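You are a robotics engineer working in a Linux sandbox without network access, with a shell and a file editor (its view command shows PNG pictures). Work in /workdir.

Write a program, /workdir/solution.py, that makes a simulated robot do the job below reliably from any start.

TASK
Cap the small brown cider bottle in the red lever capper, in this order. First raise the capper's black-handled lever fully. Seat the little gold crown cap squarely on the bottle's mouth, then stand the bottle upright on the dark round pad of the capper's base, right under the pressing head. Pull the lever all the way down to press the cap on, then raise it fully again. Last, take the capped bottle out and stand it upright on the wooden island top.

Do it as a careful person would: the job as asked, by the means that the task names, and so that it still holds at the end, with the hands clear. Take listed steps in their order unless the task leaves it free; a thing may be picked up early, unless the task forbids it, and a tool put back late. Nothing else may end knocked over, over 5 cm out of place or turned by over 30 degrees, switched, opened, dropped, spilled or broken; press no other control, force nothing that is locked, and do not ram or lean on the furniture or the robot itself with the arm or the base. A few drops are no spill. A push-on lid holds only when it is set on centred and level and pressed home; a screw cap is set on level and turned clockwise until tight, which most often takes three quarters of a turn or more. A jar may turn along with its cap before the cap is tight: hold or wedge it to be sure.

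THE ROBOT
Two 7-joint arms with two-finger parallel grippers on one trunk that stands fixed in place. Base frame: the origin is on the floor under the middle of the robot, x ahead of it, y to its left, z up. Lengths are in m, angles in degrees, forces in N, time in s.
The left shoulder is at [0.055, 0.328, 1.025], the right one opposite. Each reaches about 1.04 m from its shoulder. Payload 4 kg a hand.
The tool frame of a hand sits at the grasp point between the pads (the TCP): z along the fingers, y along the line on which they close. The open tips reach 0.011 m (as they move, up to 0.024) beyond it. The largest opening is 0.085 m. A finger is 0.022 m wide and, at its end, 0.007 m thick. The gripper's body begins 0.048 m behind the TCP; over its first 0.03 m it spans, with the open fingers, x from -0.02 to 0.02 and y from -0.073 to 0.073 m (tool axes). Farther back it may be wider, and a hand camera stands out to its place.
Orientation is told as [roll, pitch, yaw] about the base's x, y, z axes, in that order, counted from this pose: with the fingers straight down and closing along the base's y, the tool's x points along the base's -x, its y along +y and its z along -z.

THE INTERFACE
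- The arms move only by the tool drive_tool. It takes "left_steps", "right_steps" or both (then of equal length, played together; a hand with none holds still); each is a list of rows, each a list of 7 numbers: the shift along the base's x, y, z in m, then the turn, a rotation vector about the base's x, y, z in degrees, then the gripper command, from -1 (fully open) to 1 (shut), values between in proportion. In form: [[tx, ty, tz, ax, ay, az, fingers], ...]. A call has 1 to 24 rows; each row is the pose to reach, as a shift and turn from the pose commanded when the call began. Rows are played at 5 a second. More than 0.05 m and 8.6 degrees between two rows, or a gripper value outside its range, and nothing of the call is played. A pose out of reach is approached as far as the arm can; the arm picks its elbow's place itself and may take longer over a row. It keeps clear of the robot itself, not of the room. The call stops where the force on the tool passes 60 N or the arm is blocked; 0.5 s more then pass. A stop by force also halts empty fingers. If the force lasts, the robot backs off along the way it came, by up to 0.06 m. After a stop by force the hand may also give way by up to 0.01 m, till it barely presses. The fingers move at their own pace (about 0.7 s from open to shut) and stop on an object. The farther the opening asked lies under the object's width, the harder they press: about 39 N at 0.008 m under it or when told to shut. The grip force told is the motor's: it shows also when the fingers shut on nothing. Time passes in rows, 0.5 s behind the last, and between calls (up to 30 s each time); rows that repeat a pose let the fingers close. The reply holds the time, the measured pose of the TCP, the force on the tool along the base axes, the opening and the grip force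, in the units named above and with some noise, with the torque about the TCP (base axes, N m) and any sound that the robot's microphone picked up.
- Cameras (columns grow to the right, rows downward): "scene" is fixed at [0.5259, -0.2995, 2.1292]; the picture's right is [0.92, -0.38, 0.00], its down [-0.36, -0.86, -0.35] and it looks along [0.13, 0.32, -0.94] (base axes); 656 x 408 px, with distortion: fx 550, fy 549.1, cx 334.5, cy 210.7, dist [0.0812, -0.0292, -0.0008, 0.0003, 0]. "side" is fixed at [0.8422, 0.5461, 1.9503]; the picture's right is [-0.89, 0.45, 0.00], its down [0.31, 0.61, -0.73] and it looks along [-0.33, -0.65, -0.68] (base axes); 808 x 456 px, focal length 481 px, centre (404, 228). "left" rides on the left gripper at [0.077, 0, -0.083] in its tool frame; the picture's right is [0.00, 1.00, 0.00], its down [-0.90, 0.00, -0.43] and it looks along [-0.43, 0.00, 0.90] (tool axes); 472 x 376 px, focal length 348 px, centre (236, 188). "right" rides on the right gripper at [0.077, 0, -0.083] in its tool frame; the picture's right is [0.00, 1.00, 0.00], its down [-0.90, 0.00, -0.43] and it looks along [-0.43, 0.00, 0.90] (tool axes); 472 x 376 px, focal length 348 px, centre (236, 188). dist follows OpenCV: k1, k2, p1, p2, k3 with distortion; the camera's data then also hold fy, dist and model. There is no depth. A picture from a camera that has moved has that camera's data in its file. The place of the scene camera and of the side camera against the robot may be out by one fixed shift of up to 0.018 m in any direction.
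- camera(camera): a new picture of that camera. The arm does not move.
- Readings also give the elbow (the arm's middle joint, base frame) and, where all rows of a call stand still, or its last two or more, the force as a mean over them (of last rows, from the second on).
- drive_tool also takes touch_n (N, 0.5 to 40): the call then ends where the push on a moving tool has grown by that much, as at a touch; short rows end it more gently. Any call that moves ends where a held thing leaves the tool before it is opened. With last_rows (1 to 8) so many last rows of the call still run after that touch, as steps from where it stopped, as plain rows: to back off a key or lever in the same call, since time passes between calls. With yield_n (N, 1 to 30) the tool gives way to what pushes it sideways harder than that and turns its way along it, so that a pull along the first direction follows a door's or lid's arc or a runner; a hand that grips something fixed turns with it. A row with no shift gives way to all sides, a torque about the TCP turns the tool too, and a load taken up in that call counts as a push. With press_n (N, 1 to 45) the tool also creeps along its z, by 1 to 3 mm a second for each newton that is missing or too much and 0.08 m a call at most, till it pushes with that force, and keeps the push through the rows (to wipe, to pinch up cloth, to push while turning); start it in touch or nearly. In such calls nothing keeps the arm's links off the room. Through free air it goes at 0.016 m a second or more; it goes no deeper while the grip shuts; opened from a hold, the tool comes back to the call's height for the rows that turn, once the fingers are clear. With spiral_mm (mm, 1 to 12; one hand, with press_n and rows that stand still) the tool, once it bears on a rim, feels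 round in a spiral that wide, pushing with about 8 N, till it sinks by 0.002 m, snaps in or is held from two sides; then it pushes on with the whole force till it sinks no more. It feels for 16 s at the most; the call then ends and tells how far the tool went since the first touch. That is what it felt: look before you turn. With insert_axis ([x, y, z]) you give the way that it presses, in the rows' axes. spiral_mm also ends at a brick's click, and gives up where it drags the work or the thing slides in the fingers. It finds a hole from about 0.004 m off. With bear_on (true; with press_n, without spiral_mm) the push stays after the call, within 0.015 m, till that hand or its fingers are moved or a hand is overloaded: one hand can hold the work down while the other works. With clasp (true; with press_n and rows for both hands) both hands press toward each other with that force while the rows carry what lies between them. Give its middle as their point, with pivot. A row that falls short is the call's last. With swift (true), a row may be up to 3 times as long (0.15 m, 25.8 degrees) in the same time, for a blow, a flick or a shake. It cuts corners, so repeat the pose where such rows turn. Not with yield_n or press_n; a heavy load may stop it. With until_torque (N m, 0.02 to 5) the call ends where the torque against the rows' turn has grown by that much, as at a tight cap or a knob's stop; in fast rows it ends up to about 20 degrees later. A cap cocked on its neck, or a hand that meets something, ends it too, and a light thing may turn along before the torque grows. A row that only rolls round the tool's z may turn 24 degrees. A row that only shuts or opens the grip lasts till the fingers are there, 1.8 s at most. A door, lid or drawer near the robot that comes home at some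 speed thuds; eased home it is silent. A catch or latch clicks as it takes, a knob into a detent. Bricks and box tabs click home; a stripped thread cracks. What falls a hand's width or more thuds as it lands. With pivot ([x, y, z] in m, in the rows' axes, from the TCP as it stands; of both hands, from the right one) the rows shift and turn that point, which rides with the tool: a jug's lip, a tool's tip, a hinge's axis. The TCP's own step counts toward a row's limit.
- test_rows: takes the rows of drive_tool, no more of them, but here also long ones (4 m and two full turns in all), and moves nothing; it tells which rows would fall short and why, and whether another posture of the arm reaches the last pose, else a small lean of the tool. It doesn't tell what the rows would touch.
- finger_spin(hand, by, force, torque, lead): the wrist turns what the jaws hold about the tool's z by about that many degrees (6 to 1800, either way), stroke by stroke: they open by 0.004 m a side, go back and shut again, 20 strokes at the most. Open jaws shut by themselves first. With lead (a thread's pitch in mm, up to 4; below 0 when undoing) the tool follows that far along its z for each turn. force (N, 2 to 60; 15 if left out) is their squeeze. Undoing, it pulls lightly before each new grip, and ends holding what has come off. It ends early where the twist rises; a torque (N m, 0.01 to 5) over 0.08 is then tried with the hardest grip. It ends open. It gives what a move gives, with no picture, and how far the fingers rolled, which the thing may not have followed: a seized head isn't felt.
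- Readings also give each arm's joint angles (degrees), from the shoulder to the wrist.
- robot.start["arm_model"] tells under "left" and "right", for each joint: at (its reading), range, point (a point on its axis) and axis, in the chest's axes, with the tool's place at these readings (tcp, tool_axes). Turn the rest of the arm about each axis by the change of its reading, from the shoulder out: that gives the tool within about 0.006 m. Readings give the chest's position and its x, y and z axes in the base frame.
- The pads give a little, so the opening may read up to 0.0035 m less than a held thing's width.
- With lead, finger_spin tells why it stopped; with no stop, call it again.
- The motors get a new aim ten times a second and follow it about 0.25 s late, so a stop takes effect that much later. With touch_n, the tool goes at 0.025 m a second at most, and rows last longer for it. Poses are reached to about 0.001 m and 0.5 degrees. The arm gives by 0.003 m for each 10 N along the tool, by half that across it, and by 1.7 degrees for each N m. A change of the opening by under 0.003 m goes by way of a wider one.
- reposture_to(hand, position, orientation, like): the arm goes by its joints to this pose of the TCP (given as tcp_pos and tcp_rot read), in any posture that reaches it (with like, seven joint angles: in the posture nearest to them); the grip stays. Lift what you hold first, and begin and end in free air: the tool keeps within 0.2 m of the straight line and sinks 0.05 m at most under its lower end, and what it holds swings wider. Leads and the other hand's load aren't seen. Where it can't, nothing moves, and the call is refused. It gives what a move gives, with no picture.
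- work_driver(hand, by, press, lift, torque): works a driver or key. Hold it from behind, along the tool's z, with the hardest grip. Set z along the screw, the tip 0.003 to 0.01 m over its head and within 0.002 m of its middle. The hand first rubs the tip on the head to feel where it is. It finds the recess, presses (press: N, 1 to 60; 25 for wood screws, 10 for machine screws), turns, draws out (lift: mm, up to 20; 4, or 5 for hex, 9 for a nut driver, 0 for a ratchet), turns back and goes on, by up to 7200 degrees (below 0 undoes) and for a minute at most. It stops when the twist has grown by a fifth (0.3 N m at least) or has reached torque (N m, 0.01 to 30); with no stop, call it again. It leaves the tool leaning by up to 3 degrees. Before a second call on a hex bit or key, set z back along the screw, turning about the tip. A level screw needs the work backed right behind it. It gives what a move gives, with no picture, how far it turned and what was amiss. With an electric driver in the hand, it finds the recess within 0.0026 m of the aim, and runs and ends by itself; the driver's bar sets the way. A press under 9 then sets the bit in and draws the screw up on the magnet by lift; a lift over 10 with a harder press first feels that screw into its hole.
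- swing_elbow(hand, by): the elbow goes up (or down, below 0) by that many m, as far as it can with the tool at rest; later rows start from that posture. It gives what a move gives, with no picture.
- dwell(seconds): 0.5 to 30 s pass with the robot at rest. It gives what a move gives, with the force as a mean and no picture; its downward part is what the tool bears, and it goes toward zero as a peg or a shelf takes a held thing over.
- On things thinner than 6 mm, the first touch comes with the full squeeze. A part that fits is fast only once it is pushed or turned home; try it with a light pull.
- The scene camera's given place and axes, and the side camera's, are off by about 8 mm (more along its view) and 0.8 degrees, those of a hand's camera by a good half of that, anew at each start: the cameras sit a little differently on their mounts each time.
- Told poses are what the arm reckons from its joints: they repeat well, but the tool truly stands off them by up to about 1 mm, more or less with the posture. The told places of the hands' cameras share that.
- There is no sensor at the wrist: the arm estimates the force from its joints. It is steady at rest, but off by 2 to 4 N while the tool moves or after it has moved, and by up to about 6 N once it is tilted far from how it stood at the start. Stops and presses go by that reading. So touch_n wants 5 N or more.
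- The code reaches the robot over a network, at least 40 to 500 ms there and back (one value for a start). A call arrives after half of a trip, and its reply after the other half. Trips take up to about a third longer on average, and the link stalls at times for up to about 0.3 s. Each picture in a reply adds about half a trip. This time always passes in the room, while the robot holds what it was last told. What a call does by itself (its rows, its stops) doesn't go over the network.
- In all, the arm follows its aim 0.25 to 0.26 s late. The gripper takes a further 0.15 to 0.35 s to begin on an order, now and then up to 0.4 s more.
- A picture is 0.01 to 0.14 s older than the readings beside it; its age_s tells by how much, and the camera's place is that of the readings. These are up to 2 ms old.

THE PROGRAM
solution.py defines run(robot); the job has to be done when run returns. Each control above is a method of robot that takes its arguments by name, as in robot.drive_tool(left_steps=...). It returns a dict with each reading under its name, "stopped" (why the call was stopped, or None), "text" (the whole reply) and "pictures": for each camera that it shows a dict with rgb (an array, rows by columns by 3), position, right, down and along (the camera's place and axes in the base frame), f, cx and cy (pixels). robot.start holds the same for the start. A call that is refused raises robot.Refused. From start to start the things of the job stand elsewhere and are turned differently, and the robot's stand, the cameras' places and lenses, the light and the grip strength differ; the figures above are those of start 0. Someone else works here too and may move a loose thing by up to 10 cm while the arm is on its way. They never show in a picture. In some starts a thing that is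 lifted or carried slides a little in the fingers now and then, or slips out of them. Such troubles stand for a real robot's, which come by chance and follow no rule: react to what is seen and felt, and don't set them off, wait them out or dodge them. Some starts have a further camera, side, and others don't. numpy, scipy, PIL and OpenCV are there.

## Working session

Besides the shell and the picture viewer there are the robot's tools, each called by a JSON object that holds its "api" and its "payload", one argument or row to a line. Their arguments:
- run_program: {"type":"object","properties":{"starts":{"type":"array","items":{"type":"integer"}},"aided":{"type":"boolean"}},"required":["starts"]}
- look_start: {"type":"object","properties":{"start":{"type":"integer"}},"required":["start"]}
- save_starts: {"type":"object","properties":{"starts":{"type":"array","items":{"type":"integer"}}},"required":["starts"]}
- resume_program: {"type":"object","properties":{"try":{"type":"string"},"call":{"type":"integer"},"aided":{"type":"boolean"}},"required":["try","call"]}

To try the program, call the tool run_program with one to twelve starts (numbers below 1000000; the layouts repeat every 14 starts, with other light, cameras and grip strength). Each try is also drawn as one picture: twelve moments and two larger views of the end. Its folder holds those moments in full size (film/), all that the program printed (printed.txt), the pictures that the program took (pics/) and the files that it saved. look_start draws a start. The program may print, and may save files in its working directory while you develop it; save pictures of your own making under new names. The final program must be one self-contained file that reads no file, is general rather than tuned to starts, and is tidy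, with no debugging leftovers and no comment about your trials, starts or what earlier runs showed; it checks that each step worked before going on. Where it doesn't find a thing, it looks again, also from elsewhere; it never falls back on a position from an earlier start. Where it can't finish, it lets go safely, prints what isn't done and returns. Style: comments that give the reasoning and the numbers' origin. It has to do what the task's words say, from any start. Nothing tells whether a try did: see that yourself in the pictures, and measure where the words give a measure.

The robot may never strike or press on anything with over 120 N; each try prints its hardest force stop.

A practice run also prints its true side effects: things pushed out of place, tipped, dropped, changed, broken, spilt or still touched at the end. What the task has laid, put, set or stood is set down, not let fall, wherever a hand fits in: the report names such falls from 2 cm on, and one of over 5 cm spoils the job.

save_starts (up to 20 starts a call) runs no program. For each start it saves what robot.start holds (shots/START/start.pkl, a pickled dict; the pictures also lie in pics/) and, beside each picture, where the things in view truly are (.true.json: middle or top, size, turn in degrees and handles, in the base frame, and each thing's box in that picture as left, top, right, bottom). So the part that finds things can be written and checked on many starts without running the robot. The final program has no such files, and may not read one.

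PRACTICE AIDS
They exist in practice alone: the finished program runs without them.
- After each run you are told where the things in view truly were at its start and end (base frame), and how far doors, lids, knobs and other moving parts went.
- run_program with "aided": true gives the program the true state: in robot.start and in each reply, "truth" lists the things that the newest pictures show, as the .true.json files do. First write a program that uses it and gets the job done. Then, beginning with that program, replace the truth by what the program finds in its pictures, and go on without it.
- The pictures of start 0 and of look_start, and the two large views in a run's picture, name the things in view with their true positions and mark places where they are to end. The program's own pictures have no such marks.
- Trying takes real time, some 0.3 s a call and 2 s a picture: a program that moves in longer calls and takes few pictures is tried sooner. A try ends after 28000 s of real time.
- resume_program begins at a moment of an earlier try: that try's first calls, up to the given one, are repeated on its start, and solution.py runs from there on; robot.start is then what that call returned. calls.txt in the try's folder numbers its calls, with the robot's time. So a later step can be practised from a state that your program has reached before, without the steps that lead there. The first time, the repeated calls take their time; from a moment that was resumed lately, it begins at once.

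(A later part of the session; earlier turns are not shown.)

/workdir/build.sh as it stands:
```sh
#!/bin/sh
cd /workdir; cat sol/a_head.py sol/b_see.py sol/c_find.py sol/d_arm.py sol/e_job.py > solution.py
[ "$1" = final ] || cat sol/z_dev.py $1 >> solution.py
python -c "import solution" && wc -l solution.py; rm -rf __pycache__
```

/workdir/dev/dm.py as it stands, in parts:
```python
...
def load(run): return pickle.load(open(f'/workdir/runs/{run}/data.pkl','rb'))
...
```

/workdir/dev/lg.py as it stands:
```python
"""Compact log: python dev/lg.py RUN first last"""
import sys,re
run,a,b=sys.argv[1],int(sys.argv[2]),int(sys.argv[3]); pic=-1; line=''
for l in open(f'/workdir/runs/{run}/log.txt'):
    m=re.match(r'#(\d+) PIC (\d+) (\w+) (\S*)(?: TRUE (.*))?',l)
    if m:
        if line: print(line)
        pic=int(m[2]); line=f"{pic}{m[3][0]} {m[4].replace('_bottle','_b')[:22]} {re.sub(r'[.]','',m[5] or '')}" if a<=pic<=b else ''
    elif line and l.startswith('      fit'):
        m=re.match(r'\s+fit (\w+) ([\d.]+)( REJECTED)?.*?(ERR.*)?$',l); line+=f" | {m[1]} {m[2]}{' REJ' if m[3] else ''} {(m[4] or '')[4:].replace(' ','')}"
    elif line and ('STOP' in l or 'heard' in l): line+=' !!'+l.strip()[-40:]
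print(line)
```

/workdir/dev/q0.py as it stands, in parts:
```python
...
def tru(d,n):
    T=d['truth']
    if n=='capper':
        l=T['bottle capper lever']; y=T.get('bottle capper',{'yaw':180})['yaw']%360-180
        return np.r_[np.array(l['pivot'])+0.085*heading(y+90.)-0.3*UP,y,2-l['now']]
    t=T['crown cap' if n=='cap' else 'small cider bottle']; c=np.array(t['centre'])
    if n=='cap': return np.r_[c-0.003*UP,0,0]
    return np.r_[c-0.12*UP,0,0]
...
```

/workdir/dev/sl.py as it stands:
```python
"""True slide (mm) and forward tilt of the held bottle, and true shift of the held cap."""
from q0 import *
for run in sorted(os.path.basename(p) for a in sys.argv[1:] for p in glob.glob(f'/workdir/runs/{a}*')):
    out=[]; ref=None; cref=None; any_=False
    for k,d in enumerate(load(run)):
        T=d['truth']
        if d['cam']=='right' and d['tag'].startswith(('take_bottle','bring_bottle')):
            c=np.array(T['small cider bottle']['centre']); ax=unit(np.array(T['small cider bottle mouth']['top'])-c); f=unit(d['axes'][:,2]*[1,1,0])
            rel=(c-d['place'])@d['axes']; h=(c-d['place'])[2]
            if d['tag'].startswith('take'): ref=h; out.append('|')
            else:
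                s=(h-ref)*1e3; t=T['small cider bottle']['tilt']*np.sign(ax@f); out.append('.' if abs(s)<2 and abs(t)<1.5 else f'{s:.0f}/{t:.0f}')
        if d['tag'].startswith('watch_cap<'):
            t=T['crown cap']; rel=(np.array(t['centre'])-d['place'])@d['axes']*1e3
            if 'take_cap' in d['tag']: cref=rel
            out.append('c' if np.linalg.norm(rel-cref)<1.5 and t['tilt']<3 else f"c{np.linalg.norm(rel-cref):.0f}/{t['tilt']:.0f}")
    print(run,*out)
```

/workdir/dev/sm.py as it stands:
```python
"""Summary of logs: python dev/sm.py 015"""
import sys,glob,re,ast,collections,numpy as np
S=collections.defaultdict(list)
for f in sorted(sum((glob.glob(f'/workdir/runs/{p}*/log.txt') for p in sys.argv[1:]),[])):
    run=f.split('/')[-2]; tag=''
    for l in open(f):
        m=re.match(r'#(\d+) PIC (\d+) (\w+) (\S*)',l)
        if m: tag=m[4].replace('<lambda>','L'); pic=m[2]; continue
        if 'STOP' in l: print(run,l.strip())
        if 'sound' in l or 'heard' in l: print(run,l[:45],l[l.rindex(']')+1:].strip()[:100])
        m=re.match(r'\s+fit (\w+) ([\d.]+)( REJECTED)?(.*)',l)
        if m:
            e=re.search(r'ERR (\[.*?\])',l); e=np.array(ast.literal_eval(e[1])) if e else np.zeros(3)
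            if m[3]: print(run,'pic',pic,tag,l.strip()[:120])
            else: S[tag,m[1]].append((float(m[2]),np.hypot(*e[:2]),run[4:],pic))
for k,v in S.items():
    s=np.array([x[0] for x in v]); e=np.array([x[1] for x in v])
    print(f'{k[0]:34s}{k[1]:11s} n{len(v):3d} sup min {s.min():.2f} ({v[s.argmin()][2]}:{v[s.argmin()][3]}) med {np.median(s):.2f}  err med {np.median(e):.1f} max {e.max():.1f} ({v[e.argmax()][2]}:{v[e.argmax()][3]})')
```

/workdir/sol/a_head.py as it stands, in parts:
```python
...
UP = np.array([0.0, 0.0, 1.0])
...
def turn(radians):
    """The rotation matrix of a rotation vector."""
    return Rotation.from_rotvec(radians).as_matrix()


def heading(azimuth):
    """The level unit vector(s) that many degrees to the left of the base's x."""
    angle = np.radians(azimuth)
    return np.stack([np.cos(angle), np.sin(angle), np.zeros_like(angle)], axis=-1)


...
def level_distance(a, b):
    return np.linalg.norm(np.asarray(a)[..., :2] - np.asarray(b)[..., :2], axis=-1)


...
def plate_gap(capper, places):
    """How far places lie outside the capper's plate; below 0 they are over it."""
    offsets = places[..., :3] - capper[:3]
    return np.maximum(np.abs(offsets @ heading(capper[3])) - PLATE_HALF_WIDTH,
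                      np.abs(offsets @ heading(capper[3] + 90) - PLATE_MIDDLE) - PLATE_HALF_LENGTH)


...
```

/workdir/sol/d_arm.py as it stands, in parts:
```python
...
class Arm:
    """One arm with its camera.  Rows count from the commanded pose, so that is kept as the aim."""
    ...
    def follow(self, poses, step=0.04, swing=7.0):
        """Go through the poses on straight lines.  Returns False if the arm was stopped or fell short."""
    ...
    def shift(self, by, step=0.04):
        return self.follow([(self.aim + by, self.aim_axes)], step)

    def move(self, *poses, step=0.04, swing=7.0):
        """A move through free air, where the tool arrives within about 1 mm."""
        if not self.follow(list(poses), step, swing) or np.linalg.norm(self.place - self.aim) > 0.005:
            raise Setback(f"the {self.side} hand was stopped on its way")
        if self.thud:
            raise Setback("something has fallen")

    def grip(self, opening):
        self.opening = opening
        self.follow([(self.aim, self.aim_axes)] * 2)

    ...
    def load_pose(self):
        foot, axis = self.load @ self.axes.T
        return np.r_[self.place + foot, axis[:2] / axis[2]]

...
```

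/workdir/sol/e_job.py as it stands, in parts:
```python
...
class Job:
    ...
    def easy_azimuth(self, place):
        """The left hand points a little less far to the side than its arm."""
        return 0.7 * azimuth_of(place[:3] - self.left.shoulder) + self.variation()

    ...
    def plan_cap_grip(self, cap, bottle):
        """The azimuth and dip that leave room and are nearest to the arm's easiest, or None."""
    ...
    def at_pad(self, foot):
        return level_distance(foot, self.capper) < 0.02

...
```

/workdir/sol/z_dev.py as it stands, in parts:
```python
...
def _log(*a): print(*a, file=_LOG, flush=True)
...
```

{"api": "run_program", "payload": {
  "starts": [218,219,220,221,222,223,224,225,226,227,228,229],
  "aided": true
}}

```text
start 218: the program ran to its end; ended at 282 s after 198 calls; force stops 0; side effects: none; picture: runs/018_start218/film.png
truly, at the start (base frame, m): bottle capper lever middle [0.767, -0.033, 1.13], turned to 10.0 degrees (shut -88.0, open 10.0); crown cap middle [0.564, -0.035, 0.863], turned -65.0 degrees; small cider bottle mouth top [0.596, 0.182, 1.1], turned -47.0 degrees; small cider bottle middle [0.596, 0.182, 0.98], turned -47.0 degrees; bottle capper bottle stand top [0.767, -0.11, 0.88], turned -180.0 degrees; bottling island top [0.6, 0.0, 0.86], turned 90.0 degrees
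truly, at the end (base frame, m): bottle capper lever middle [0.767, -0.188, 1.325], turned to -88.0 degrees (shut -88.0, open 10.0); crown cap middle [0.609, 0.185, 1.103], turned -50.0 degrees; small cider bottle mouth top [0.608, 0.182, 1.1], turned -48.0 degrees; small cider bottle middle [0.608, 0.182, 0.98], turned -48.0 degrees; bottle capper bottle stand top [0.767, -0.11, 0.88], turned -180.0 degrees; bottling island top [0.6, 0.0, 0.86], turned 90.0 degrees
truly, parts that move: bottle capper lever turns from -88 (shut) to 10 (open) degrees: 10 at the start, -88 to 10 on the way, -88 at the end; cider vat tap turns from 0 (shut) to 60 (open) degrees: 0 at the start, 0 to 0 on the way, 0 at the end; bottling island middle top drawer slides from 0 (shut) to 190 (open) mm: 0 at the start, 0 to 0 on the way, 0 at the end; cider vat lid turns from 0 (shut) to 100 (open) degrees: -0 at the start, -0 to -0 on the way, -0 at the end; bottling island right top drawer slides from 0 (shut) to 190 (open) mm: -0 at the start, -0 to -0 on the way, -0 at the end; bottling island middle middle drawer slides from 0 (shut) to 190 (open) mm: 0 at the start, 0 to 0 on the way, 0 at the end

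start 219: the program ran to its end; ended at 333 s after 191 calls; force stops 0; side effects: none; picture: runs/018_start219/film.png
truly, at the start (base frame, m): bottle capper lever middle [0.678, -0.033, 1.13], turned to 10.0 degrees (shut -88.0, open 10.0); crown cap middle [0.552, -0.003, 0.863], turned -67.0 degrees; small cider bottle mouth top [0.595, 0.257, 1.1], turned 102.0 degrees; small cider bottle middle [0.595, 0.257, 0.98], turned 102.0 degrees; bottle capper bottle stand top [0.678, -0.11, 0.88], turned -180.0 degrees; bottling island top [0.6, 0.0, 0.86], turned 90.0 degrees; cider vat tap middle [0.812, 0.28, 1.055], turned to 0.0 degrees (shut 0.0, open 60.0)
truly, at the end (base frame, m): bottle capper lever middle [0.678, -0.188, 1.325], turned to -88.0 degrees (shut -88.0, open 10.0); crown cap middle [0.606, 0.259, 1.103], turned -61.0 degrees; small cider bottle mouth top [0.607, 0.259, 1.1], turned 101.0 degrees; small cider bottle middle [0.607, 0.259, 0.98], turned 101.0 degrees; bottle capper bottle stand top [0.678, -0.11, 0.88], turned -180.0 degrees; bottling island top [0.6, 0.0, 0.86], turned 90.0 degrees
truly, parts that move: bottle capper lever turns from -88 (shut) to 10 (open) degrees: 10 at the start, -88 to 10 on the way, -88 at the end; cider vat tap turns from 0 (shut) to 60 (open) degrees: 0 at the start, 0 to 0 on the way, 0 at the end; bottling island middle top drawer slides from 0 (shut) to 190 (open) mm: 0 at the start, 0 to 0 on the way, 0 at the end; cider vat lid turns from 0 (shut) to 100 (open) degrees: -0 at the start, -0 to -0 on the way, -0 at the end; bottling island right top drawer slides from 0 (shut) to 190 (open) mm: -0 at the start, -0 to -0 on the way, -0 at the end; bottling island middle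 middle drawer slides from 0 (shut) to 190 (open) mm: 0 at the start, 0 to 0 on the way, 0 at the end; bottling island left top drawer slides from 0 (shut) to 190 (open) mm: 0 at the start, 0 to 0 on the way, 0 at the end; honey extractor honey gate turns from 0 (shut) to 70 (open) degrees: 0 at the start, 0 to 0 on the way, 0 at the end
Looking again: the cap is not between the fingers.

start 220: the program ran to its end; ended at 242 s after 196 calls; force stops 0; side effects: none; picture: runs/018_start220/film.png
truly, at the start (base frame, m): bottle capper lever middle [0.73, -0.145, 1.13], turned to 10.0 degrees (shut -88.0, open 10.0); crown cap middle [0.63, -0.107, 0.863], turned 84.0 degrees; small cider bottle mouth top [0.631, 0.13, 1.1], turned -45.0 degrees; small cider bottle middle [0.631, 0.13, 0.98], turned -45.0 degrees; bottle capper bottle stand top [0.73, -0.222, 0.88], turned -180.0 degrees; bottling island top [0.6, -0.05, 0.86], turned 90.0 degrees; bottle capper middle [0.73, -0.152, 1.017], turned -180.0 degrees
truly, at the end (base frame, m): bottle capper lever middle [0.73, -0.3, 1.325], turned to -88.0 degrees (shut -88.0, open 10.0); crown cap middle [0.605, 0.132, 1.103], turned 98.0 degrees; small cider bottle mouth top [0.606, 0.131, 1.1], turned -43.0 degrees; small cider bottle middle [0.606, 0.131, 0.98], turned -43.0 degrees; bottle capper bottle stand top [0.73, -0.222, 0.88], turned -180.0 degrees; bottling island top [0.6, -0.05, 0.86], turned 90.0 degrees
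truly, parts that move: bottle capper lever turns from -88 (shut) to 10 (open) degrees: 10 at the start, -88 to 10 on the way, -88 at the end; cider vat tap turns from 0 (shut) to 60 (open) degrees: 0 at the start, 0 to 0 on the way, 0 at the end; bottling island middle top drawer slides from 0 (shut) to 190 (open) mm: 0 at the start, 0 to 0 on the way, 0 at the end; cider vat lid turns from 0 (shut) to 100 (open) degrees: -0 at the start, -0 to -0 on the way, -0 at the end; bottling island right top drawer slides from 0 (shut) to 190 (open) mm: -0 at the start, -0 to -0 on the way, -0 at the end; cherry stoner stone drawer slides from 0 (shut) to 75 (open) mm: 0 at the start, 0 to 0 on the way, 0 at the end; bottling island middle middle drawer slides from 0 (shut) to 190 (open) mm: 0 at the start, 0 to 0 on the way, 0 at the end

start 221: the program ran to its end; ended at 198 s after 161 calls; force stops 0; side effects: none; picture: runs/018_start221/film.png
truly, at the start (base frame, m): bottle capper lever middle [0.697, -0.033, 1.13], turned to 10.0 degrees (shut -88.0, open 10.0); crown cap middle [0.548, -0.03, 0.863], turned 145.0 degrees; small cider bottle mouth top [0.593, 0.256, 1.1], turned -102.0 degrees; small cider bottle middle [0.593, 0.256, 0.98], turned -102.0 degrees; bottle capper bottle stand top [0.697, -0.11, 0.88], turned -180.0 degrees; bottling island top [0.6, 0.0, 0.86], turned 90.0 degrees
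truly, at the end (base frame, m): bottle capper lever middle [0.697, -0.188, 1.325], turned to -88.0 degrees (shut -88.0, open 10.0); crown cap middle [0.607, 0.255, 1.103], turned 166.0 degrees; small cider bottle mouth top [0.607, 0.255, 1.1], turned -103.0 degrees; small cider bottle middle [0.607, 0.255, 0.98], turned -103.0 degrees; bottle capper bottle stand top [0.697, -0.11, 0.88], turned -180.0 degrees; bottling island top [0.6, 0.0, 0.86], turned 90.0 degrees
truly, parts that move: bottle capper lever turns from -88 (shut) to 10 (open) degrees: 10 at the start, -88 to 10 on the way, -88 at the end; cider vat tap turns from 0 (shut) to 60 (open) degrees: 0 at the start, 0 to 0 on the way, 0 at the end; bottling island middle top drawer slides from 0 (shut) to 190 (open) mm: 0 at the start, 0 to 0 on the way, 0 at the end; cider vat lid turns from 0 (shut) to 100 (open) degrees: -0 at the start, -0 to -0 on the way, -0 at the end; bottling island right top drawer slides from 0 (shut) to 190 (open) mm: -0 at the start, -0 to -0 on the way, -0 at the end; bottling island middle middle drawer slides from 0 (shut) to 190 (open) mm: 0 at the start, 0 to 0 on the way, 0 at the end; bottling island left top drawer slides from 0 (shut) to 190 (open) mm: 0 at the start, 0 to 0 on the way, 0 at the end

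start 222: the program ran to its end; ended at 256 s after 188 calls; force stops 0; side effects: none; picture: runs/018_start222/film.png
truly, at the start (base frame, m): bottle capper lever middle [0.794, 0.017, 1.13], turned to 10.0 degrees (shut -88.0, open 10.0); crown cap middle [0.59, 0.053, 0.863], turned 54.0 degrees; small cider bottle mouth top [0.565, 0.261, 1.1], turned -2.0 degrees; small cider bottle middle [0.565, 0.261, 0.98], turned -2.0 degrees; bottle capper bottle stand top [0.794, -0.06, 0.88], turned -180.0 degrees; bottling island top [0.6, 0.05, 0.86], turned 90.0 degrees
truly, at the end (base frame, m): bottle capper lever middle [0.794, -0.138, 1.325], turned to -88.0 degrees (shut -88.0, open 10.0); crown cap middle [0.606, 0.265, 1.103], turned 60.0 degrees; small cider bottle mouth top [0.606, 0.265, 1.1], turned -4.0 degrees; small cider bottle middle [0.606, 0.265, 0.98], turned -4.0 degrees; bottle capper bottle stand top [0.794, -0.06, 0.88], turned -180.0 degrees; bottling island top [0.6, 0.05, 0.86], turned 90.0 degrees
truly, parts that move: bottle capper lever turns from -88 (shut) to 10 (open) degrees: 10 at the start, -88 to 10 on the way, -88 at the end; cider vat tap turns from 0 (shut) to 60 (open) degrees: 0 at the start, 0 to 0 on the way, 0 at the end; bottling island middle top drawer slides from 0 (shut) to 190 (open) mm: 0 at the start, 0 to 0 on the way, 0 at the end; cider vat lid turns from 0 (shut) to 100 (open) degrees: -0 at the start, -0 to -0 on the way, -0 at the end; bottling island right top drawer slides from 0 (shut) to 190 (open) mm: -0 at the start, -0 to -0 on the way, -0 at the end; bottling island middle middle drawer slides from 0 (shut) to 190 (open) mm: 0 at the start, 0 to 0 on the way, 0 at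 the end; cherry stoner stone drawer slides from 0 (shut) to 75 (open) mm: 0 at the start, 0 to 0 on the way, 0 at the end
Looking again: the cap is not between the fingers.

start 223: the program ran to its end; ended at 242 s after 169 calls; force stops 0; side effects: none; picture: runs/018_start223/film.png
truly, at the start (base frame, m): bottle capper lever middle [0.73, -0.135, 1.13], turned to 10.0 degrees (shut -88.0, open 10.0); crown cap middle [0.612, -0.103, 0.863], turned -66.0 degrees; small cider bottle mouth top [0.569, 0.135, 1.1], turned -135.0 degrees; small cider bottle middle [0.569, 0.135, 0.98], turned -135.0 degrees; bottle capper bottle stand top [0.73, -0.212, 0.88], turned -180.0 degrees; bottling island top [0.6, -0.05, 0.86], turned 90.0 degrees
truly, at the end (base frame, m): bottle capper lever middle [0.73, -0.29, 1.325], turned to -88.0 degrees (shut -88.0, open 10.0); crown cap middle [0.601, 0.134, 1.103], turned -55.0 degrees; small cider bottle mouth top [0.601, 0.135, 1.1], turned -137.0 degrees; small cider bottle middle [0.602, 0.135, 0.98], turned -137.0 degrees; bottle capper bottle stand top [0.73, -0.212, 0.88], turned -180.0 degrees; bottling island top [0.6, -0.05, 0.86], turned 90.0 degrees
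truly, parts that move: bottle capper lever turns from -88 (shut) to 10 (open) degrees: 10 at the start, -88 to 10 on the way, -88 at the end; cider vat tap turns from 0 (shut) to 60 (open) degrees: 0 at the start, 0 to 0 on the way, 0 at the end; bottling island middle top drawer slides from 0 (shut) to 190 (open) mm: 0 at the start, 0 to 0 on the way, 0 at the end; cider vat lid turns from 0 (shut) to 100 (open) degrees: -0 at the start, -0 to -0 on the way, -0 at the end; bottling island right top drawer slides from 0 (shut) to 190 (open) mm: -0 at the start, -0 to -0 on the way, -0 at the end; cherry stoner stone drawer slides from 0 (shut) to 75 (open) mm: 0 at the start, 0 to 0 on the way, 0 at the end

start 224: the program ran to its end; ended at 246 s after 163 calls; force stops 0; side effects: none; picture: runs/018_start224/film.png
truly, at the start (base frame, m): bottle capper lever middle [0.77, -0.033, 1.13], turned to 10.0 degrees (shut -88.0, open 10.0); crown cap middle [0.599, -0.027, 0.863], turned -116.0 degrees; small cider bottle mouth top [0.606, 0.166, 1.1], turned 10.0 degrees; small cider bottle middle [0.606, 0.166, 0.98], turned 10.0 degrees; bottle capper bottle stand top [0.77, -0.11, 0.88], turned -180.0 degrees; bottling island top [0.6, 0.0, 0.86], turned 90.0 degrees
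truly, at the end (base frame, m): bottle capper lever middle [0.77, -0.188, 1.325], turned to -88.0 degrees (shut -88.0, open 10.0); crown cap middle [0.605, 0.166, 1.103], turned -102.0 degrees; small cider bottle mouth top [0.605, 0.167, 1.1], turned 12.0 degrees; small cider bottle middle [0.605, 0.167, 0.98], turned 12.0 degrees; bottle capper bottle stand top [0.77, -0.11, 0.88], turned -180.0 degrees; bottling island top [0.6, 0.0, 0.86], turned 90.0 degrees
truly, parts that move: bottle capper lever turns from -88 (shut) to 10 (open) degrees: 10 at the start, -88 to 10 on the way, -88 at the end; cider vat tap turns from 0 (shut) to 60 (open) degrees: 0 at the start, 0 to 0 on the way, 0 at the end; bottling island middle top drawer slides from 0 (shut) to 190 (open) mm: 0 at the start, 0 to 0 on the way, 0 at the end; cider vat lid turns from 0 (shut) to 100 (open) degrees: -0 at the start, -0 to -0 on the way, -0 at the end; bottling island right top drawer slides from 0 (shut) to 190 (open) mm: -0 at the start, -0 to -0 on the way, -0 at the end; bottling island middle middle drawer slides from 0 (shut) to 190 (open) mm: 0 at the start, 0 to 0 on the way, 0 at the end

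start 225: the program ran to its end; ended at 231 s after 166 calls; force stops 0; side effects: none; picture: runs/018_start225/film.png
truly, at the start (base frame, m): bottle capper lever middle [0.765, -0.033, 1.13], turned to 10.0 degrees (shut -88.0, open 10.0); crown cap middle [0.564, -0.013, 0.863], turned 150.0 degrees; small cider bottle mouth top [0.587, 0.242, 1.1], turned 86.0 degrees; small cider bottle middle [0.587, 0.242, 0.98], turned 86.0 degrees; bottle capper bottle stand top [0.765, -0.11, 0.88], turned -180.0 degrees; bottling island top [0.6, 0.0, 0.86], turned 90.0 degrees
truly, at the end (base frame, m): bottle capper lever middle [0.765, -0.188, 1.325], turned to -88.0 degrees (shut -88.0, open 10.0); crown cap middle [0.607, 0.245, 1.103], turned 173.0 degrees; small cider bottle mouth top [0.607, 0.244, 1.1], turned 91.0 degrees; small cider bottle middle [0.607, 0.244, 0.98], turned 91.0 degrees; bottle capper bottle stand top [0.765, -0.11, 0.88], turned -180.0 degrees; bottling island top [0.6, 0.0, 0.86], turned 90.0 degrees
truly, parts that move: bottle capper lever turns from -88 (shut) to 10 (open) degrees: 10 at the start, -88 to 10 on the way, -88 at the end; cider vat tap turns from 0 (shut) to 60 (open) degrees: 0 at the start, 0 to 0 on the way, 0 at the end; bottling island middle top drawer slides from 0 (shut) to 190 (open) mm: 0 at the start, 0 to 0 on the way, 0 at the end; cider vat lid turns from 0 (shut) to 100 (open) degrees: -0 at the start, -0 to -0 on the way, -0 at the end; bottling island right top drawer slides from 0 (shut) to 190 (open) mm: -0 at the start, -0 to -0 on the way, -0 at the end; bottling island middle middle drawer slides from 0 (shut) to 190 (open) mm: 0 at the start, 0 to 0 on the way,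 0 at the end; bottling island left top drawer slides from 0 (shut) to 190 (open) mm: 0 at the start, 0 to 0 on the way, 0 at the end

start 226: the program ran to its end; ended at 214 s after 164 calls; force stops 0; side effects: none; picture: runs/018_start226/film.png
truly, at the start (base frame, m): bottle capper lever middle [0.73, -0.067, 1.13], turned to 10.0 degrees (shut -88.0, open 10.0); crown cap middle [0.555, 0.019, 0.863], turned 104.0 degrees; small cider bottle mouth top [0.572, 0.194, 1.1], turned 91.0 degrees; small cider bottle middle [0.572, 0.194, 0.98], turned 91.0 degrees; bottle capper bottle stand top [0.73, -0.144, 0.88], turned -180.0 degrees; bottling island top [0.6, 0.0, 0.86], turned 90.0 degrees
truly, at the end (base frame, m): bottle capper lever middle [0.73, -0.222, 1.325], turned to -88.0 degrees (shut -88.0, open 10.0); crown cap middle [0.606, 0.197, 1.103], turned 114.0 degrees; small cider bottle mouth top [0.607, 0.197, 1.1], turned 89.0 degrees; small cider bottle middle [0.607, 0.197, 0.98], turned 89.0 degrees; bottle capper bottle stand top [0.73, -0.144, 0.88], turned -180.0 degrees; bottling island top [0.6, 0.0, 0.86], turned 90.0 degrees
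truly, parts that move: bottle capper lever turns from -88 (shut) to 10 (open) degrees: 10 at the start, -88 to 10 on the way, -88 at the end; cider vat tap turns from 0 (shut) to 60 (open) degrees: 0 at the start, 0 to 0 on the way, 0 at the end; bottling island middle top drawer slides from 0 (shut) to 190 (open) mm: 0 at the start, 0 to 0 on the way, 0 at the end; cider vat lid turns from 0 (shut) to 100 (open) degrees: -0 at the start, -0 to -0 on the way, -0 at the end; bottling island middle middle drawer slides from 0 (shut) to 190 (open) mm: 0 at the start, 0 to 0 on the way, 0 at the end; bottling island right top drawer slides from 0 (shut) to 190 (open) mm: -0 at the start, -0 to -0 on the way, -0 at the end

start 227: the program ran to its end; ended at 198 s after 161 calls; force stops 0; side effects: none; picture: runs/018_start227/film.png
truly, at the start (base frame, m): bottle capper lever middle [0.802, -0.033, 1.13], turned to 10.0 degrees (shut -88.0, open 10.0); crown cap middle [0.619, 0.015, 0.863], turned -151.0 degrees; small cider bottle mouth top [0.578, 0.247, 1.1], turned -179.0 degrees; small cider bottle middle [0.578, 0.247, 0.98], turned -179.0 degrees; bottle capper bottle stand top [0.802, -0.11, 0.88], turned -180.0 degrees; bottling island top [0.6, 0.0, 0.86], turned 90.0 degrees
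truly, at the end (base frame, m): bottle capper lever middle [0.802, -0.188, 1.325], turned to -88.0 degrees (shut -88.0, open 10.0); crown cap middle [0.607, 0.249, 1.103], turned -138.0 degrees; small cider bottle mouth top [0.607, 0.249, 1.1], turned 180.0 degrees; small cider bottle middle [0.607, 0.249, 0.98], turned 180.0 degrees; bottle capper bottle stand top [0.802, -0.11, 0.88], turned -180.0 degrees; bottling island top [0.6, 0.0, 0.86], turned 90.0 degrees
truly, parts that move: bottle capper lever turns from -88 (shut) to 10 (open) degrees: 10 at the start, -88 to 10 on the way, -88 at the end; cider vat tap turns from 0 (shut) to 60 (open) degrees: 0 at the start, 0 to 0 on the way, 0 at the end; bottling island middle top drawer slides from 0 (shut) to 190 (open) mm: 0 at the start, 0 to 0 on the way, 0 at the end; cider vat lid turns from 0 (shut) to 100 (open) degrees: -0 at the start, -0 to -0 on the way, -0 at the end; bottling island right top drawer slides from 0 (shut) to 190 (open) mm: -0 at the start, -0 to -0 on the way, -0 at the end; bottling island left top drawer slides from 0 (shut) to 190 (open) mm: 0 at the start, 0 to 0 on the way, 0 at the end; cherry stoner stone drawer slides from 0 (shut) to 75 (open) mm: 0 at the start, 0 to 0 on the way, 0 at the end

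start 228: the program ran to its end; ended at 200 s after 162 calls; force stops 0; side effects: none; picture: runs/018_start228/film.png
truly, at the start (base frame, m): bottle capper lever middle [0.73, -0.085, 1.13], turned to 10.0 degrees (shut -88.0, open 10.0); crown cap middle [0.621, -0.078, 0.863], turned -90.0 degrees; small cider bottle mouth top [0.585, 0.186, 1.1], turned 32.0 degrees; small cider bottle middle [0.585, 0.186, 0.98], turned 32.0 degrees; bottle capper bottle stand top [0.73, -0.162, 0.88], turned -180.0 degrees; bottling island top [0.6, 0.0, 0.86], turned 90.0 degrees
truly, at the end (base frame, m): bottle capper lever middle [0.73, -0.24, 1.325], turned to -88.0 degrees (shut -88.0, open 10.0); crown cap middle [0.608, 0.189, 1.103], turned -86.0 degrees; small cider bottle mouth top [0.608, 0.188, 1.1], turned 29.0 degrees; small cider bottle middle [0.608, 0.188, 0.98], turned 29.0 degrees; bottle capper bottle stand top [0.73, -0.162, 0.88], turned -180.0 degrees; bottling island top [0.6, 0.0, 0.86], turned 90.0 degrees
truly, parts that move: bottle capper lever turns from -88 (shut) to 10 (open) degrees: 10 at the start, -88 to 10 on the way, -88 at the end; cider vat tap turns from 0 (shut) to 60 (open) degrees: 0 at the start, 0 to 0 on the way, 0 at the end; bottling island middle top drawer slides from 0 (shut) to 190 (open) mm: 0 at the start, 0 to 0 on the way, 0 at the end; cider vat lid turns from 0 (shut) to 100 (open) degrees: -0 at the start, -0 to -0 on the way, -0 at the end; bottling island right top drawer slides from 0 (shut) to 190 (open) mm: -0 at the start, -0 to -0 on the way, -0 at the end; bottling island middle middle drawer slides from 0 (shut) to 190 (open) mm: 0 at the start, 0 to 0 on the way, 0 at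 the end; cherry stoner stone drawer slides from 0 (shut) to 75 (open) mm: 0 at the start, 0 to 0 on the way, 0 at the end

start 229: the program ran to its end; ended at 259 s after 165 calls; force stops 0; side effects: none; picture: runs/018_start229/film.png
truly, at the start (base frame, m): bottle capper lever middle [0.818, -0.083, 1.13], turned to 10.0 degrees (shut -88.0, open 10.0); crown cap middle [0.577, -0.102, 0.863], turned -66.0 degrees; small cider bottle mouth top [0.589, 0.131, 1.1], turned -63.0 degrees; small cider bottle middle [0.589, 0.131, 0.98], turned -63.0 degrees; bottle capper bottle stand top [0.818, -0.16, 0.88], turned -180.0 degrees; bottling island top [0.6, -0.05, 0.86], turned 90.0 degrees
truly, at the end (base frame, m): bottle capper lever middle [0.818, -0.238, 1.325], turned to -88.0 degrees (shut -88.0, open 10.0); crown cap middle [0.604, 0.129, 1.103], turned -53.0 degrees; small cider bottle mouth top [0.606, 0.132, 1.1], turned -65.0 degrees; small cider bottle middle [0.606, 0.132, 0.98], turned -65.0 degrees; bottle capper bottle stand top [0.818, -0.16, 0.88], turned -180.0 degrees; bottling island top [0.6, -0.05, 0.86], turned 90.0 degrees
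truly, parts that move: bottle capper lever turns from -88 (shut) to 10 (open) degrees: 10 at the start, -88 to 10 on the way, -88 at the end; cider vat tap turns from 0 (shut) to 60 (open) degrees: 0 at the start, 0 to 0 on the way, 0 at the end; bottling island middle top drawer slides from 0 (shut) to 190 (open) mm: 0 at the start, 0 to 0 on the way, 0 at the end; cider vat lid turns from 0 (shut) to 100 (open) degrees: -0 at the start, -0 to -0 on the way, -0 at the end; bottling island middle middle drawer slides from 0 (shut) to 190 (open) mm: 0 at the start, 0 to 0 on the way, 0 at the end; bottling island right top drawer slides from 0 (shut) to 190 (open) mm: -0 at the start, -0 to -0 on the way, -0 at the end; cherry stoner plunger slides from 0 (shut) to 62 (open) mm: -0 at the start, -0 to -0 on the way, -0 at the end; cherry stoner stone drawer slides from 0 (shut) to 75 (open) mm: 0 at the start, 0 to 0 on the way, 0 at the end
```

```bash
cd /workdir; python dev/sm.py 018 | cut -c1-150; cd dev; python sl.py 018; for s in 218 220; do python lg.py 018_start$s 0 99 | awk '{printf "%s:%s ", $1, substr($2,1,6)}'; echo; done
```

```text
018_start219 pic 13 take_cap<seat_cap fit cap 0.07 REJECTED [550.5, -8.9, 860.6] [3.6, -1.0] ERR [-9.5, -93.9, 0.6]
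018_start222 pic 13 take_cap<seat_cap fit cap 0.13 REJECTED [588.4, 49.6, 859.4] [4.2, -2.1] ERR [30.4, -74.4, -0.6]
018_start228 pic 40 look_at_bottle<carry_bottle fit pad_rim 0.52 REJECTED [728.8, -163.3, 858.4] [0.1, 89.6] ERR [-1.2, -1.3, -1.6]
survey                            finger      n 24 sup min 0.93 (start221:0) med 0.96  err med 0.0 max 0.0 (start218:0)
locate_capper<survey              plate       n 14 sup min 0.96 (start219:2) med 0.97  err med 1.4 max 3.2 (start220:2)
L<survey                          front_edge  n 12 sup min 0.88 (start222:3) med 1.00  err med 0.0 max 0.0 (start218:3)
L<survey                          bottle      n 14 sup min 0.82 (start221:4) med 0.93  err med 2.0 max 4.2 (start222:15)
L<raise_lever                     lever       n 12 sup min 0.63 (start221:5) med 0.70  err med 1.7 max 3.7 (start219:5)
locate_capper<watch_capper        plate       n 38 sup min 0.78 (start222:6) med 0.90  err med 2.8 max 4.8 (start228:6)
work_lever<raise_lever            lever       n 24 sup min 0.80 (start218:7) med 0.95  err med 1.0 max 4.1 (start228:9)
turn_lever<work_lever             lever       n 24 sup min 0.74 (start228:36) med 1.00  err med 1.3 max 4.4 (start220:8)
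finder<seek_cap                   cap         n 14 sup min 0.81 (start222:16) med 1.00  err med 0.9 max 2.3 (start225:10)
take_cap<seat_cap                 cap         n 40 sup min 0.77 (start220:13) med 0.99  err med 0.6 max 1.8 (start220:13)
watch_cap<take_cap                cap         n 12 sup min 0.62 (start219:20) med 0.78  err med 0.6 max 2.0 (start220:14)
watch_cap<put_cap                 cap         n 36 sup min 0.72 (start229:15) med 0.85  err med 0.4 max 2.4 (start220:17)
watch_cap<put_cap                 mouth       n 24 sup min 0.96 (start218:16) med 1.00  err med 0.4 max 2.1 (start225:15)
put_cap<seat_cap                  cap         n 12 sup min 0.75 (start221:18) med 0.84  err med 0.4 max 1.5 (start220:18)
inspect_bottle<carry_bottle       bottle      n 52 sup min 0.71 (start220:63) med 0.88  err med 2.2 max 4.2 (start219:39)
inspect_bottle<carry_bottle       cap         n 52 sup min 0.79 (start227:52) med 0.92  err med 1.3 max 3.3 (start228:19)
look_at_bottle<carry_bottle       bottle      n 52 sup min 0.61 (start225:20) med 0.88  err med 1.4 max 4.9 (start228:20)
take_bottle<carry_bottle          bottle      n 26 sup min 0.54 (start226:42) med 0.88  err med 0.9 max 1.6 (start221:22)
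bring_bottle<put_bottle           bottle      n145 sup min 0.49 (start228:23) med 0.80  err med 0.8 max 7.7 (start218:26)
straighten_bottle<put_bottle      bottle      n 53 sup min 0.75 (start220:39) med 0.89  err med 0.3 max 2.2 (start218:33)
straighten_bottle<bring_bottle    bottle      n  9 sup min 0.71 (start223:48) med 0.89  err med 0.3 max 1.0 (start224:43)
look_at_bottle<put_bottle         bottle      n 26 sup min 0.68 (start228:51) med 0.88  err med 1.0 max 3.2 (start220:62)
look_at_bottle<put_bottle         pad_rim     n 14 sup min 0.67 (start228:32) med 0.94  err med 1.0 max 2.2 (start221:32)
look_at_bottle<carry_bottle       pad_rim     n 27 sup min 0.69 (start228:41) med 0.92  err med 0.8 max 2.1 (start221:40)
work_lever<press                  lever       n 24 sup min 0.77 (start228:37) med 0.94  err med 1.1 max 4.4 (start228:37)
018_start218 c c c c | . . . . . . | . . | . . . . .
018_start219 c c c c | . . . . . . | . . . . . .
018_start220 c c2/0 c c | . . . . . . | . . | . . . . . .
018_start221 c c c c | . . . . . . | . . . . . .
018_start222 c c c c | . . . -2/-0 . . | . . . . . .
018_start223 c c c c | . . . . . . | . -29/0 -28/1 -29/1 -29/0 -29/1
018_start224 c c c c | . . . . . | -16/0 -43/0 -43/0 -42/0 -43/0
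018_start225 c c2/1 c c | -20/-0 -20/0 -20/0 -25/-1 -25/-2 -25/-1 | . -2/0 . . . .
018_start226 c c c c | . . . . . . | . . . . . .
018_start227 c c c c | . . . . . . | . . . . . .
018_start228 c c c c2/3 | . . . . . . | . . . . . .
018_start229 c c c c | -23/0 -23/0 -23/0 -24/0 -23/0 -23/0 | . . . . . .
0l:survey 1r:survey 2r:locate 3l:<lambd 4l:<lambd 5r:<lambd 6l:locate 7r:work_l 8r:turn_l 9r:work_l 10l:finder 11l:take_c 12l:take_c 13l:take_c 14l:watch_ 15l:watch_ 16l:watch_ 17l:watch_ 18l:put_ca 19r:inspec 20r:look_a 21r:look_a 22r:take_b 23r:bring_ 24l:straig 25r:bring_ 26r:bring_ 27l:straig 28r:bring_ 29l:straig 30r:bring_ 31l:locate 32r:bring_ 33l:straig 34l:straig 35r:look_a 36r:inspec 37r:inspec 38r:look_a 39r:look_a 40r:take_b 41r:bring_ 42l:straig 43r:bring_ 44l:locate 45l:straig 46r:look_a 47r:inspec 48l:locate 49r:work_l 50r:turn_l 51r:work_l 52l:finder 53r:inspec 54r:look_a 55r:look_a 56r:take_b 57r:bring_ 58l:straig 59r:bring_ 60r:bring_ 61r:bring_ 62r:bring_ 63l:straig 64r:look_a 65r:inspec 
0l:survey 1r:survey 2r:locate 3l:<lambd 4l:<lambd 5r:<lambd 6l:locate 7r:work_l 8r:turn_l 9r:work_l 10l:finder 11l:take_c 12l:take_c 13l:take_c 14l:watch_ 15l:watch_ 16l:watch_ 17l:watch_ 18l:put_ca 19r:inspec 20r:look_a 21r:look_a 22r:take_b 23r:bring_ 24l:straig 25r:bring_ 26r:bring_ 27r:bring_ 28r:bring_ 29l:locate 30r:bring_ 31l:straig 32r:look_a 33r:inspec 34r:inspec 35r:look_a 36r:look_a 37r:take_b 38r:bring_ 39l:straig 40r:bring_ 41l:locate 42l:straig 43r:look_a 44r:inspec 45l:locate 46r:work_l 47r:turn_l 48r:work_l 49l:finder 50r:inspec 51r:look_a 52r:look_a 53r:take_b 54r:bring_ 55l:straig 56r:bring_ 57r:bring_ 58r:bring_ 59r:bring_ 60r:bring_ 61l:straig 62r:look_a 63r:inspec 
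```

```bash
cd /workdir; python - <<'E'
import sys; sys.path.insert(0,'dev')
from q0 import *
D=load('018_start229'); T=D[-1]['truth']
for n in ('small cider bottle mouth','bottle capper bottle stand','crown cap','bottle capper lever','bottling island top'): print(T[n])
def off(d):
    T=d['truth']; return np.round((np.array(T['crown cap']['centre'])-T['small cider bottle mouth']['top'])[:2]*1e3).astype(int).tolist()
for run in sorted(os.path.basename(p) for a in ('017','018') for p in glob.glob(f'/workdir/runs/{a}*')):
    D=load(run); out=[]; prev=None
    for k,d in enumerate(D):
        if d['tag'].startswith(('put_cap','inspect','work_lever<press')):
            o=off(d); s=f"{d['tag'][0]}{o[0]},{o[1]}"
            if d['tag'].startswith('work'): s+='/b%.1f'%(level_distance(tru(d,'bottle'),tru(d,'capper'))*1e3)
            out.append(s)
    print(run[9:],*out)
E
```

```text
{'name': 'small cider bottle mouth', 'top': [0.606, 0.132, 1.1], 'size': [0.036, 0.036], 'yaw': -65.0}
{'name': 'bottle capper bottle stand', 'top': [0.818, -0.16, 0.88], 'size': [0.07, 0.07], 'yaw': -180.0}
{'name': 'crown cap', 'centre': [0.604, 0.129, 1.103], 'size': [0.031, 0.029, 0.006], 'yaw': -53.0, 'tilt': 0, 'foot_top_z': [1.1, 1.106]}
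{'name': 'bottle capper lever', 'centre': [0.818, -0.238, 1.325], 'handles': [[0.818, -0.245, 1.425]], 'moves': 'turns', 'axis': [-1.0, 0.0, 0.0], 'pivot': [0.818, -0.245, 1.16], 'now': -88.0, 'shut_open': [-88.0, 10.0]}Traceback (most recent call last):
  File "<stdin>", line 4, in <module>
KeyError: 'bottling island top'
```

```bash
cd /workdir; cat > dev/co.py <<'E'
from q0 import *
def off(d):
    T=d['truth']; return np.round((np.array(T['crown cap']['centre'])-T['small cider bottle mouth']['top'])[:2]*1e3).astype(int).tolist()
for run in sorted(os.path.basename(p) for a in sys.argv[1:] for p in glob.glob(f'/workdir/runs/{a}*')):
    D=load(run); out=[]; prev=None
    for k,d in enumerate(D):
        if d['tag'].startswith(('put_cap','inspect','work_lever<press')):
            o=off(d); s=f"{d['tag'][0]}{o[0]},{o[1]}"
            if d['tag'].startswith('work'): s+='/b%.1f'%(level_distance(tru(d,'bottle'),tru(d,'capper'))*1e3)
            out.append(s)
    print(run[9:],*out)
E
cd dev; python co.py 017 018
```

```text
203 p-1,0 i-1,0 i-1,1 w-1,1/b1.0 w-1,1/b1.0 i-1,1 i-1,0
205 p0,0 i0,0 i0,0 w0,0/b1.0 w0,0/b1.0 i0,0 i0,1
212 p0,0 i0,0 i1,0 i1,0 i-1,1 i-1,1 i0,2 w0,2/b1.0 w0,2/b1.0 i0,2 i-2,-3
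213 p0,0 i0,0 i0,0 w0,0/b2.2 w0,0/b2.2 i0,0 i1,0
214 p0,0 i0,0 i0,1 w0,1/b0.0 w0,1/b0.0 i0,1 i0,1
215 p0,0 i0,0 i0,0 w0,0/b2.0 w0,0/b2.0 i0,0 i0,0
216 p-1,1 i-1,1 i1,1 w1,1/b1.0 w1,1/b1.0 i1,1 i-1,1
217 p0,1 i0,1 i1,1 i1,1 i1,1 i1,1 i1,1 i1,1 i1,1 w1,1/b1.0 w1,1/b1.0 i1,1 i0,0
218 p-1,1 i-1,1 i3,0 i3,0 i2,1 w2,1/b0.0 w2,0/b0.0 i2,0 i1,3
219 p0,0 i0,0 i1,1 w1,1/b1.0 w1,1/b1.0 i1,1 i-1,0
220 p-1,0 i-1,0 i0,1 i0,1 i0,1 w0,1/b0.0 w0,1/b0.0 i0,1 i-1,1
221 p0,0 i0,0 i0,1 w0,1/b0.0 w0,0/b0.0 i0,0 i0,0
222 p0,0 i0,0 i0,0 w0,0/b2.2 w0,0/b2.2 i0,0 i0,0
223 p0,0 i0,0 i0,1 w0,1/b2.0 w0,1/b2.0 i0,1 i0,-1
224 p0,0 i0,0 i0,0 w0,0/b1.4 w0,0/b1.4 i0,0 i0,-1
225 p0,1 i0,1 i1,1 w1,1/b2.2 w1,1/b2.2 i1,1 i0,1
226 p0,0 i0,0 i0,1 w0,1/b1.0 w0,0/b1.0 i0,0 i-1,0
227 p0,1 i0,1 i0,0 w0,0/b2.8 w0,0/b2.8 i0,0 i0,0
228 p0,0 i0,0 i0,0 w0,0/b2.2 w0,0/b2.2 i0,0 i0,1
229 p0,0 i0,0 i-3,-1 w-3,-1/b3.0 w-3,-1/b3.0 i-3,-1 i-2,-3
```

```bash
cd /workdir; cat > dev/q11.py <<'E'
from q0 import *
import types
rng=np.random.default_rng(1); seen={}
for run in sorted(os.path.basename(p) for a in ('017','018') for p in glob.glob(f'/workdir/runs/{a}*')):
    n=int(run[9:])%14
    if n not in seen:
        d=load(run)[10]; seen[n]=(tru(d,'capper'),tru(d,'bottle'),tru(d,'cap'),0.576 if n==7 else 0.526)
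def arm(side):
    a=Arm.__new__(Arm); a.shoulder=np.array([0.055,0.328 if side=='left' else -0.328,1.025]); return a
for n,(cp,b,c,e) in sorted(seen.items()):
    j=Job.__new__(Job); j.left,j.right=arm('left'),arm('right'); j.capper=cp.copy(); j.capper[4]=90; j.setbacks=1; j.edge=np.array([e,0,.86,0]); j.home=j.bottle=b
    res=[]
    for _ in range(60):
        r=rng.uniform(0.02,0.1); a=rng.uniform(0,360); p=c+np.r_[r*heading(a),0,0]
        if plate_gap(j.capper,p)<0.018 or level_distance(p,b)<0.05 or p[0]<e+0.016: continue
        plan=j.plan_cap_grip(p,b)
        if plan is None:
            far=j.plan_cap_grip(p,b+[0,0.15,0,0,0]); res.append(('B' if far else 'X',(p[:2]*1e3).round().tolist(),round(float(plate_gap(j.capper,p)*1e3)),round(float(level_distance(p,b)*1e3))))
        else: res.append(('ok',round(plan[0]-j.easy_azimuth(p)),plan[1]))
    print(n,len(res),'max aside',max(abs(r[1]) for r in res if r[0]=='ok'),sorted(set(r[2] for r in res if r[0]=='ok')),[r for r in res if r[0]!='ok'])
E
cd dev; time python q11.py
```

```text
0 52 max aside 15 [55] []
1 38 max aside 0 [55] []
2 35 max aside 0 [55] []
3 59 max aside 0 [55] []
4 38 max aside 0 [55] []
5 49 max aside 0 [55] []
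6 36 max aside 0 [55] []
7 54 max aside 0 [55] []
8 35 max aside 0 [55] []
9 17 max aside 0 [55] []
10 32 max aside 0 [55] []
11 28 max aside 0 [55] []
12 54 max aside 0 [55] []
13 40 max aside 15 [55] []
real	0m4.579s
user	0m4.445s
sys	0m0.312s
```

```bash
cd /workdir; cat > dev/faults.py <<'E'


# ---- fault injection (development only)
_LAY = {(599,-27):0,(564,-13):1,(555,19):2,(619,15):3,(621,-78):4,(577,-102):5,(605,65):6,(644,12):7,(564,-35):8,(552,-3):9,(630,-107):10,(548,-30):11,(590,53):12,(612,-103):13}
_F = dict(n=None, done=False)
def _fire(n):
    if _F['n'] == n and not _F['done']:
        _F['done'] = True; print('FAULT', n); _log('FAULT', n); return True
    return False
def _wrap(cls, name, before=None, after=None):
    f = getattr(cls, name)
    def g(self, *a, **k):
        if before: before(self, *a, **k)
        r = f(self, *a, **k)
        if after: after(self, *a, **k)
        return r
    g.__name__ = name; setattr(cls, name, g)
def _td(self, h, d):
    if self.side == 'left' and self.load is not None:
        if _fire('off6'): self.shift(np.array([0.004, 0.0045, 0]))
        if _fire('off10'): self.shift(np.array([-0.003, -0.0095, 0]))
    if self.side == 'right' and _J[0].at_pad(self.load_pose()) and _fire('pad8'): self.shift(np.array([-0.005, 0.006, 0]))
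_wrap(Arm, 'touch_down', _td)
def _drop(arm, w):
    o = arm.opening; arm.grip(w); arm.grip(o)
def _wc(self):
    if _fire('drop_low'): _drop(self.left, 0.04)
    if self.left.aim[2] > 1.1 and _fire('drop_high'): _drop(self.left, 0.04)
_wrap(Job, 'watch_cap', _wc)
def _pc(self):
    if _fire('bottle_before'): self.bottle = self.bottle + [0.03, -0.06, 0, 0, 0]
_wrap(Job, 'put_cap', _pc)
def _bp(self):
    if _fire('bottle_after'): self.bottle = self.bottle + [0.04, 0.05, 0, 0, 0]
    if _fire('capper'): self.capper = self.capper + [0.02, 0.025, 0, 0, 0]
_wrap(Job, 'bottle_to_pad', _bp)
def _rl(self):
    if _fire('bare'): self.capped = True
_wrap(Job, 'raise_lever', None, _rl)
def _bb(self, foot, azimuth, step=0.015):
    a = self.right
    if step > 0.01 and level_distance(a.load_pose(), self.bottle) > 0.05 and plate_gap(self.capper, a.load_pose()) > 0.035:
        if _fire('tilt'):
            p = (a.aim, a.aim_axes); a.follow([(a.aim + 0.01 * UP, turn(np.radians(-22) * a.aim_axes[:, 1]) @ a.aim_axes)]); a.move(p)
        if _fire('release'): _drop(a, 0.066)
_wrap(Job, 'bring_bottle', _bb)
_cm = check_mouth
def check_mouth(view, bottle): return None if _F['n'] == 'giveup' else _cm(view, bottle)
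_run2 = run
def run(robot):
    c = [t for t in robot.start['truth'] if t['name'] == 'crown cap'][0]['centre']
    lay = min(_LAY, key=lambda k: np.hypot(k[0] - 1e3 * c[0], k[1] - 1e3 * c[1]))
    _F['n'] = FAULTS.get(_LAY[lay]); _run2(robot)
E
(cat dev/faults.py; echo "FAULTS = {0:'off6',1:'drop_low',2:'drop_high',3:'bottle_before',4:'bottle_after',5:'tilt',6:'giveup',7:'bare',8:'release',9:'capper',10:'off10',11:'pad8'}") > /tmp/f.py; ./build.sh /tmp/f.py
```

```text
1447 solution.py
```

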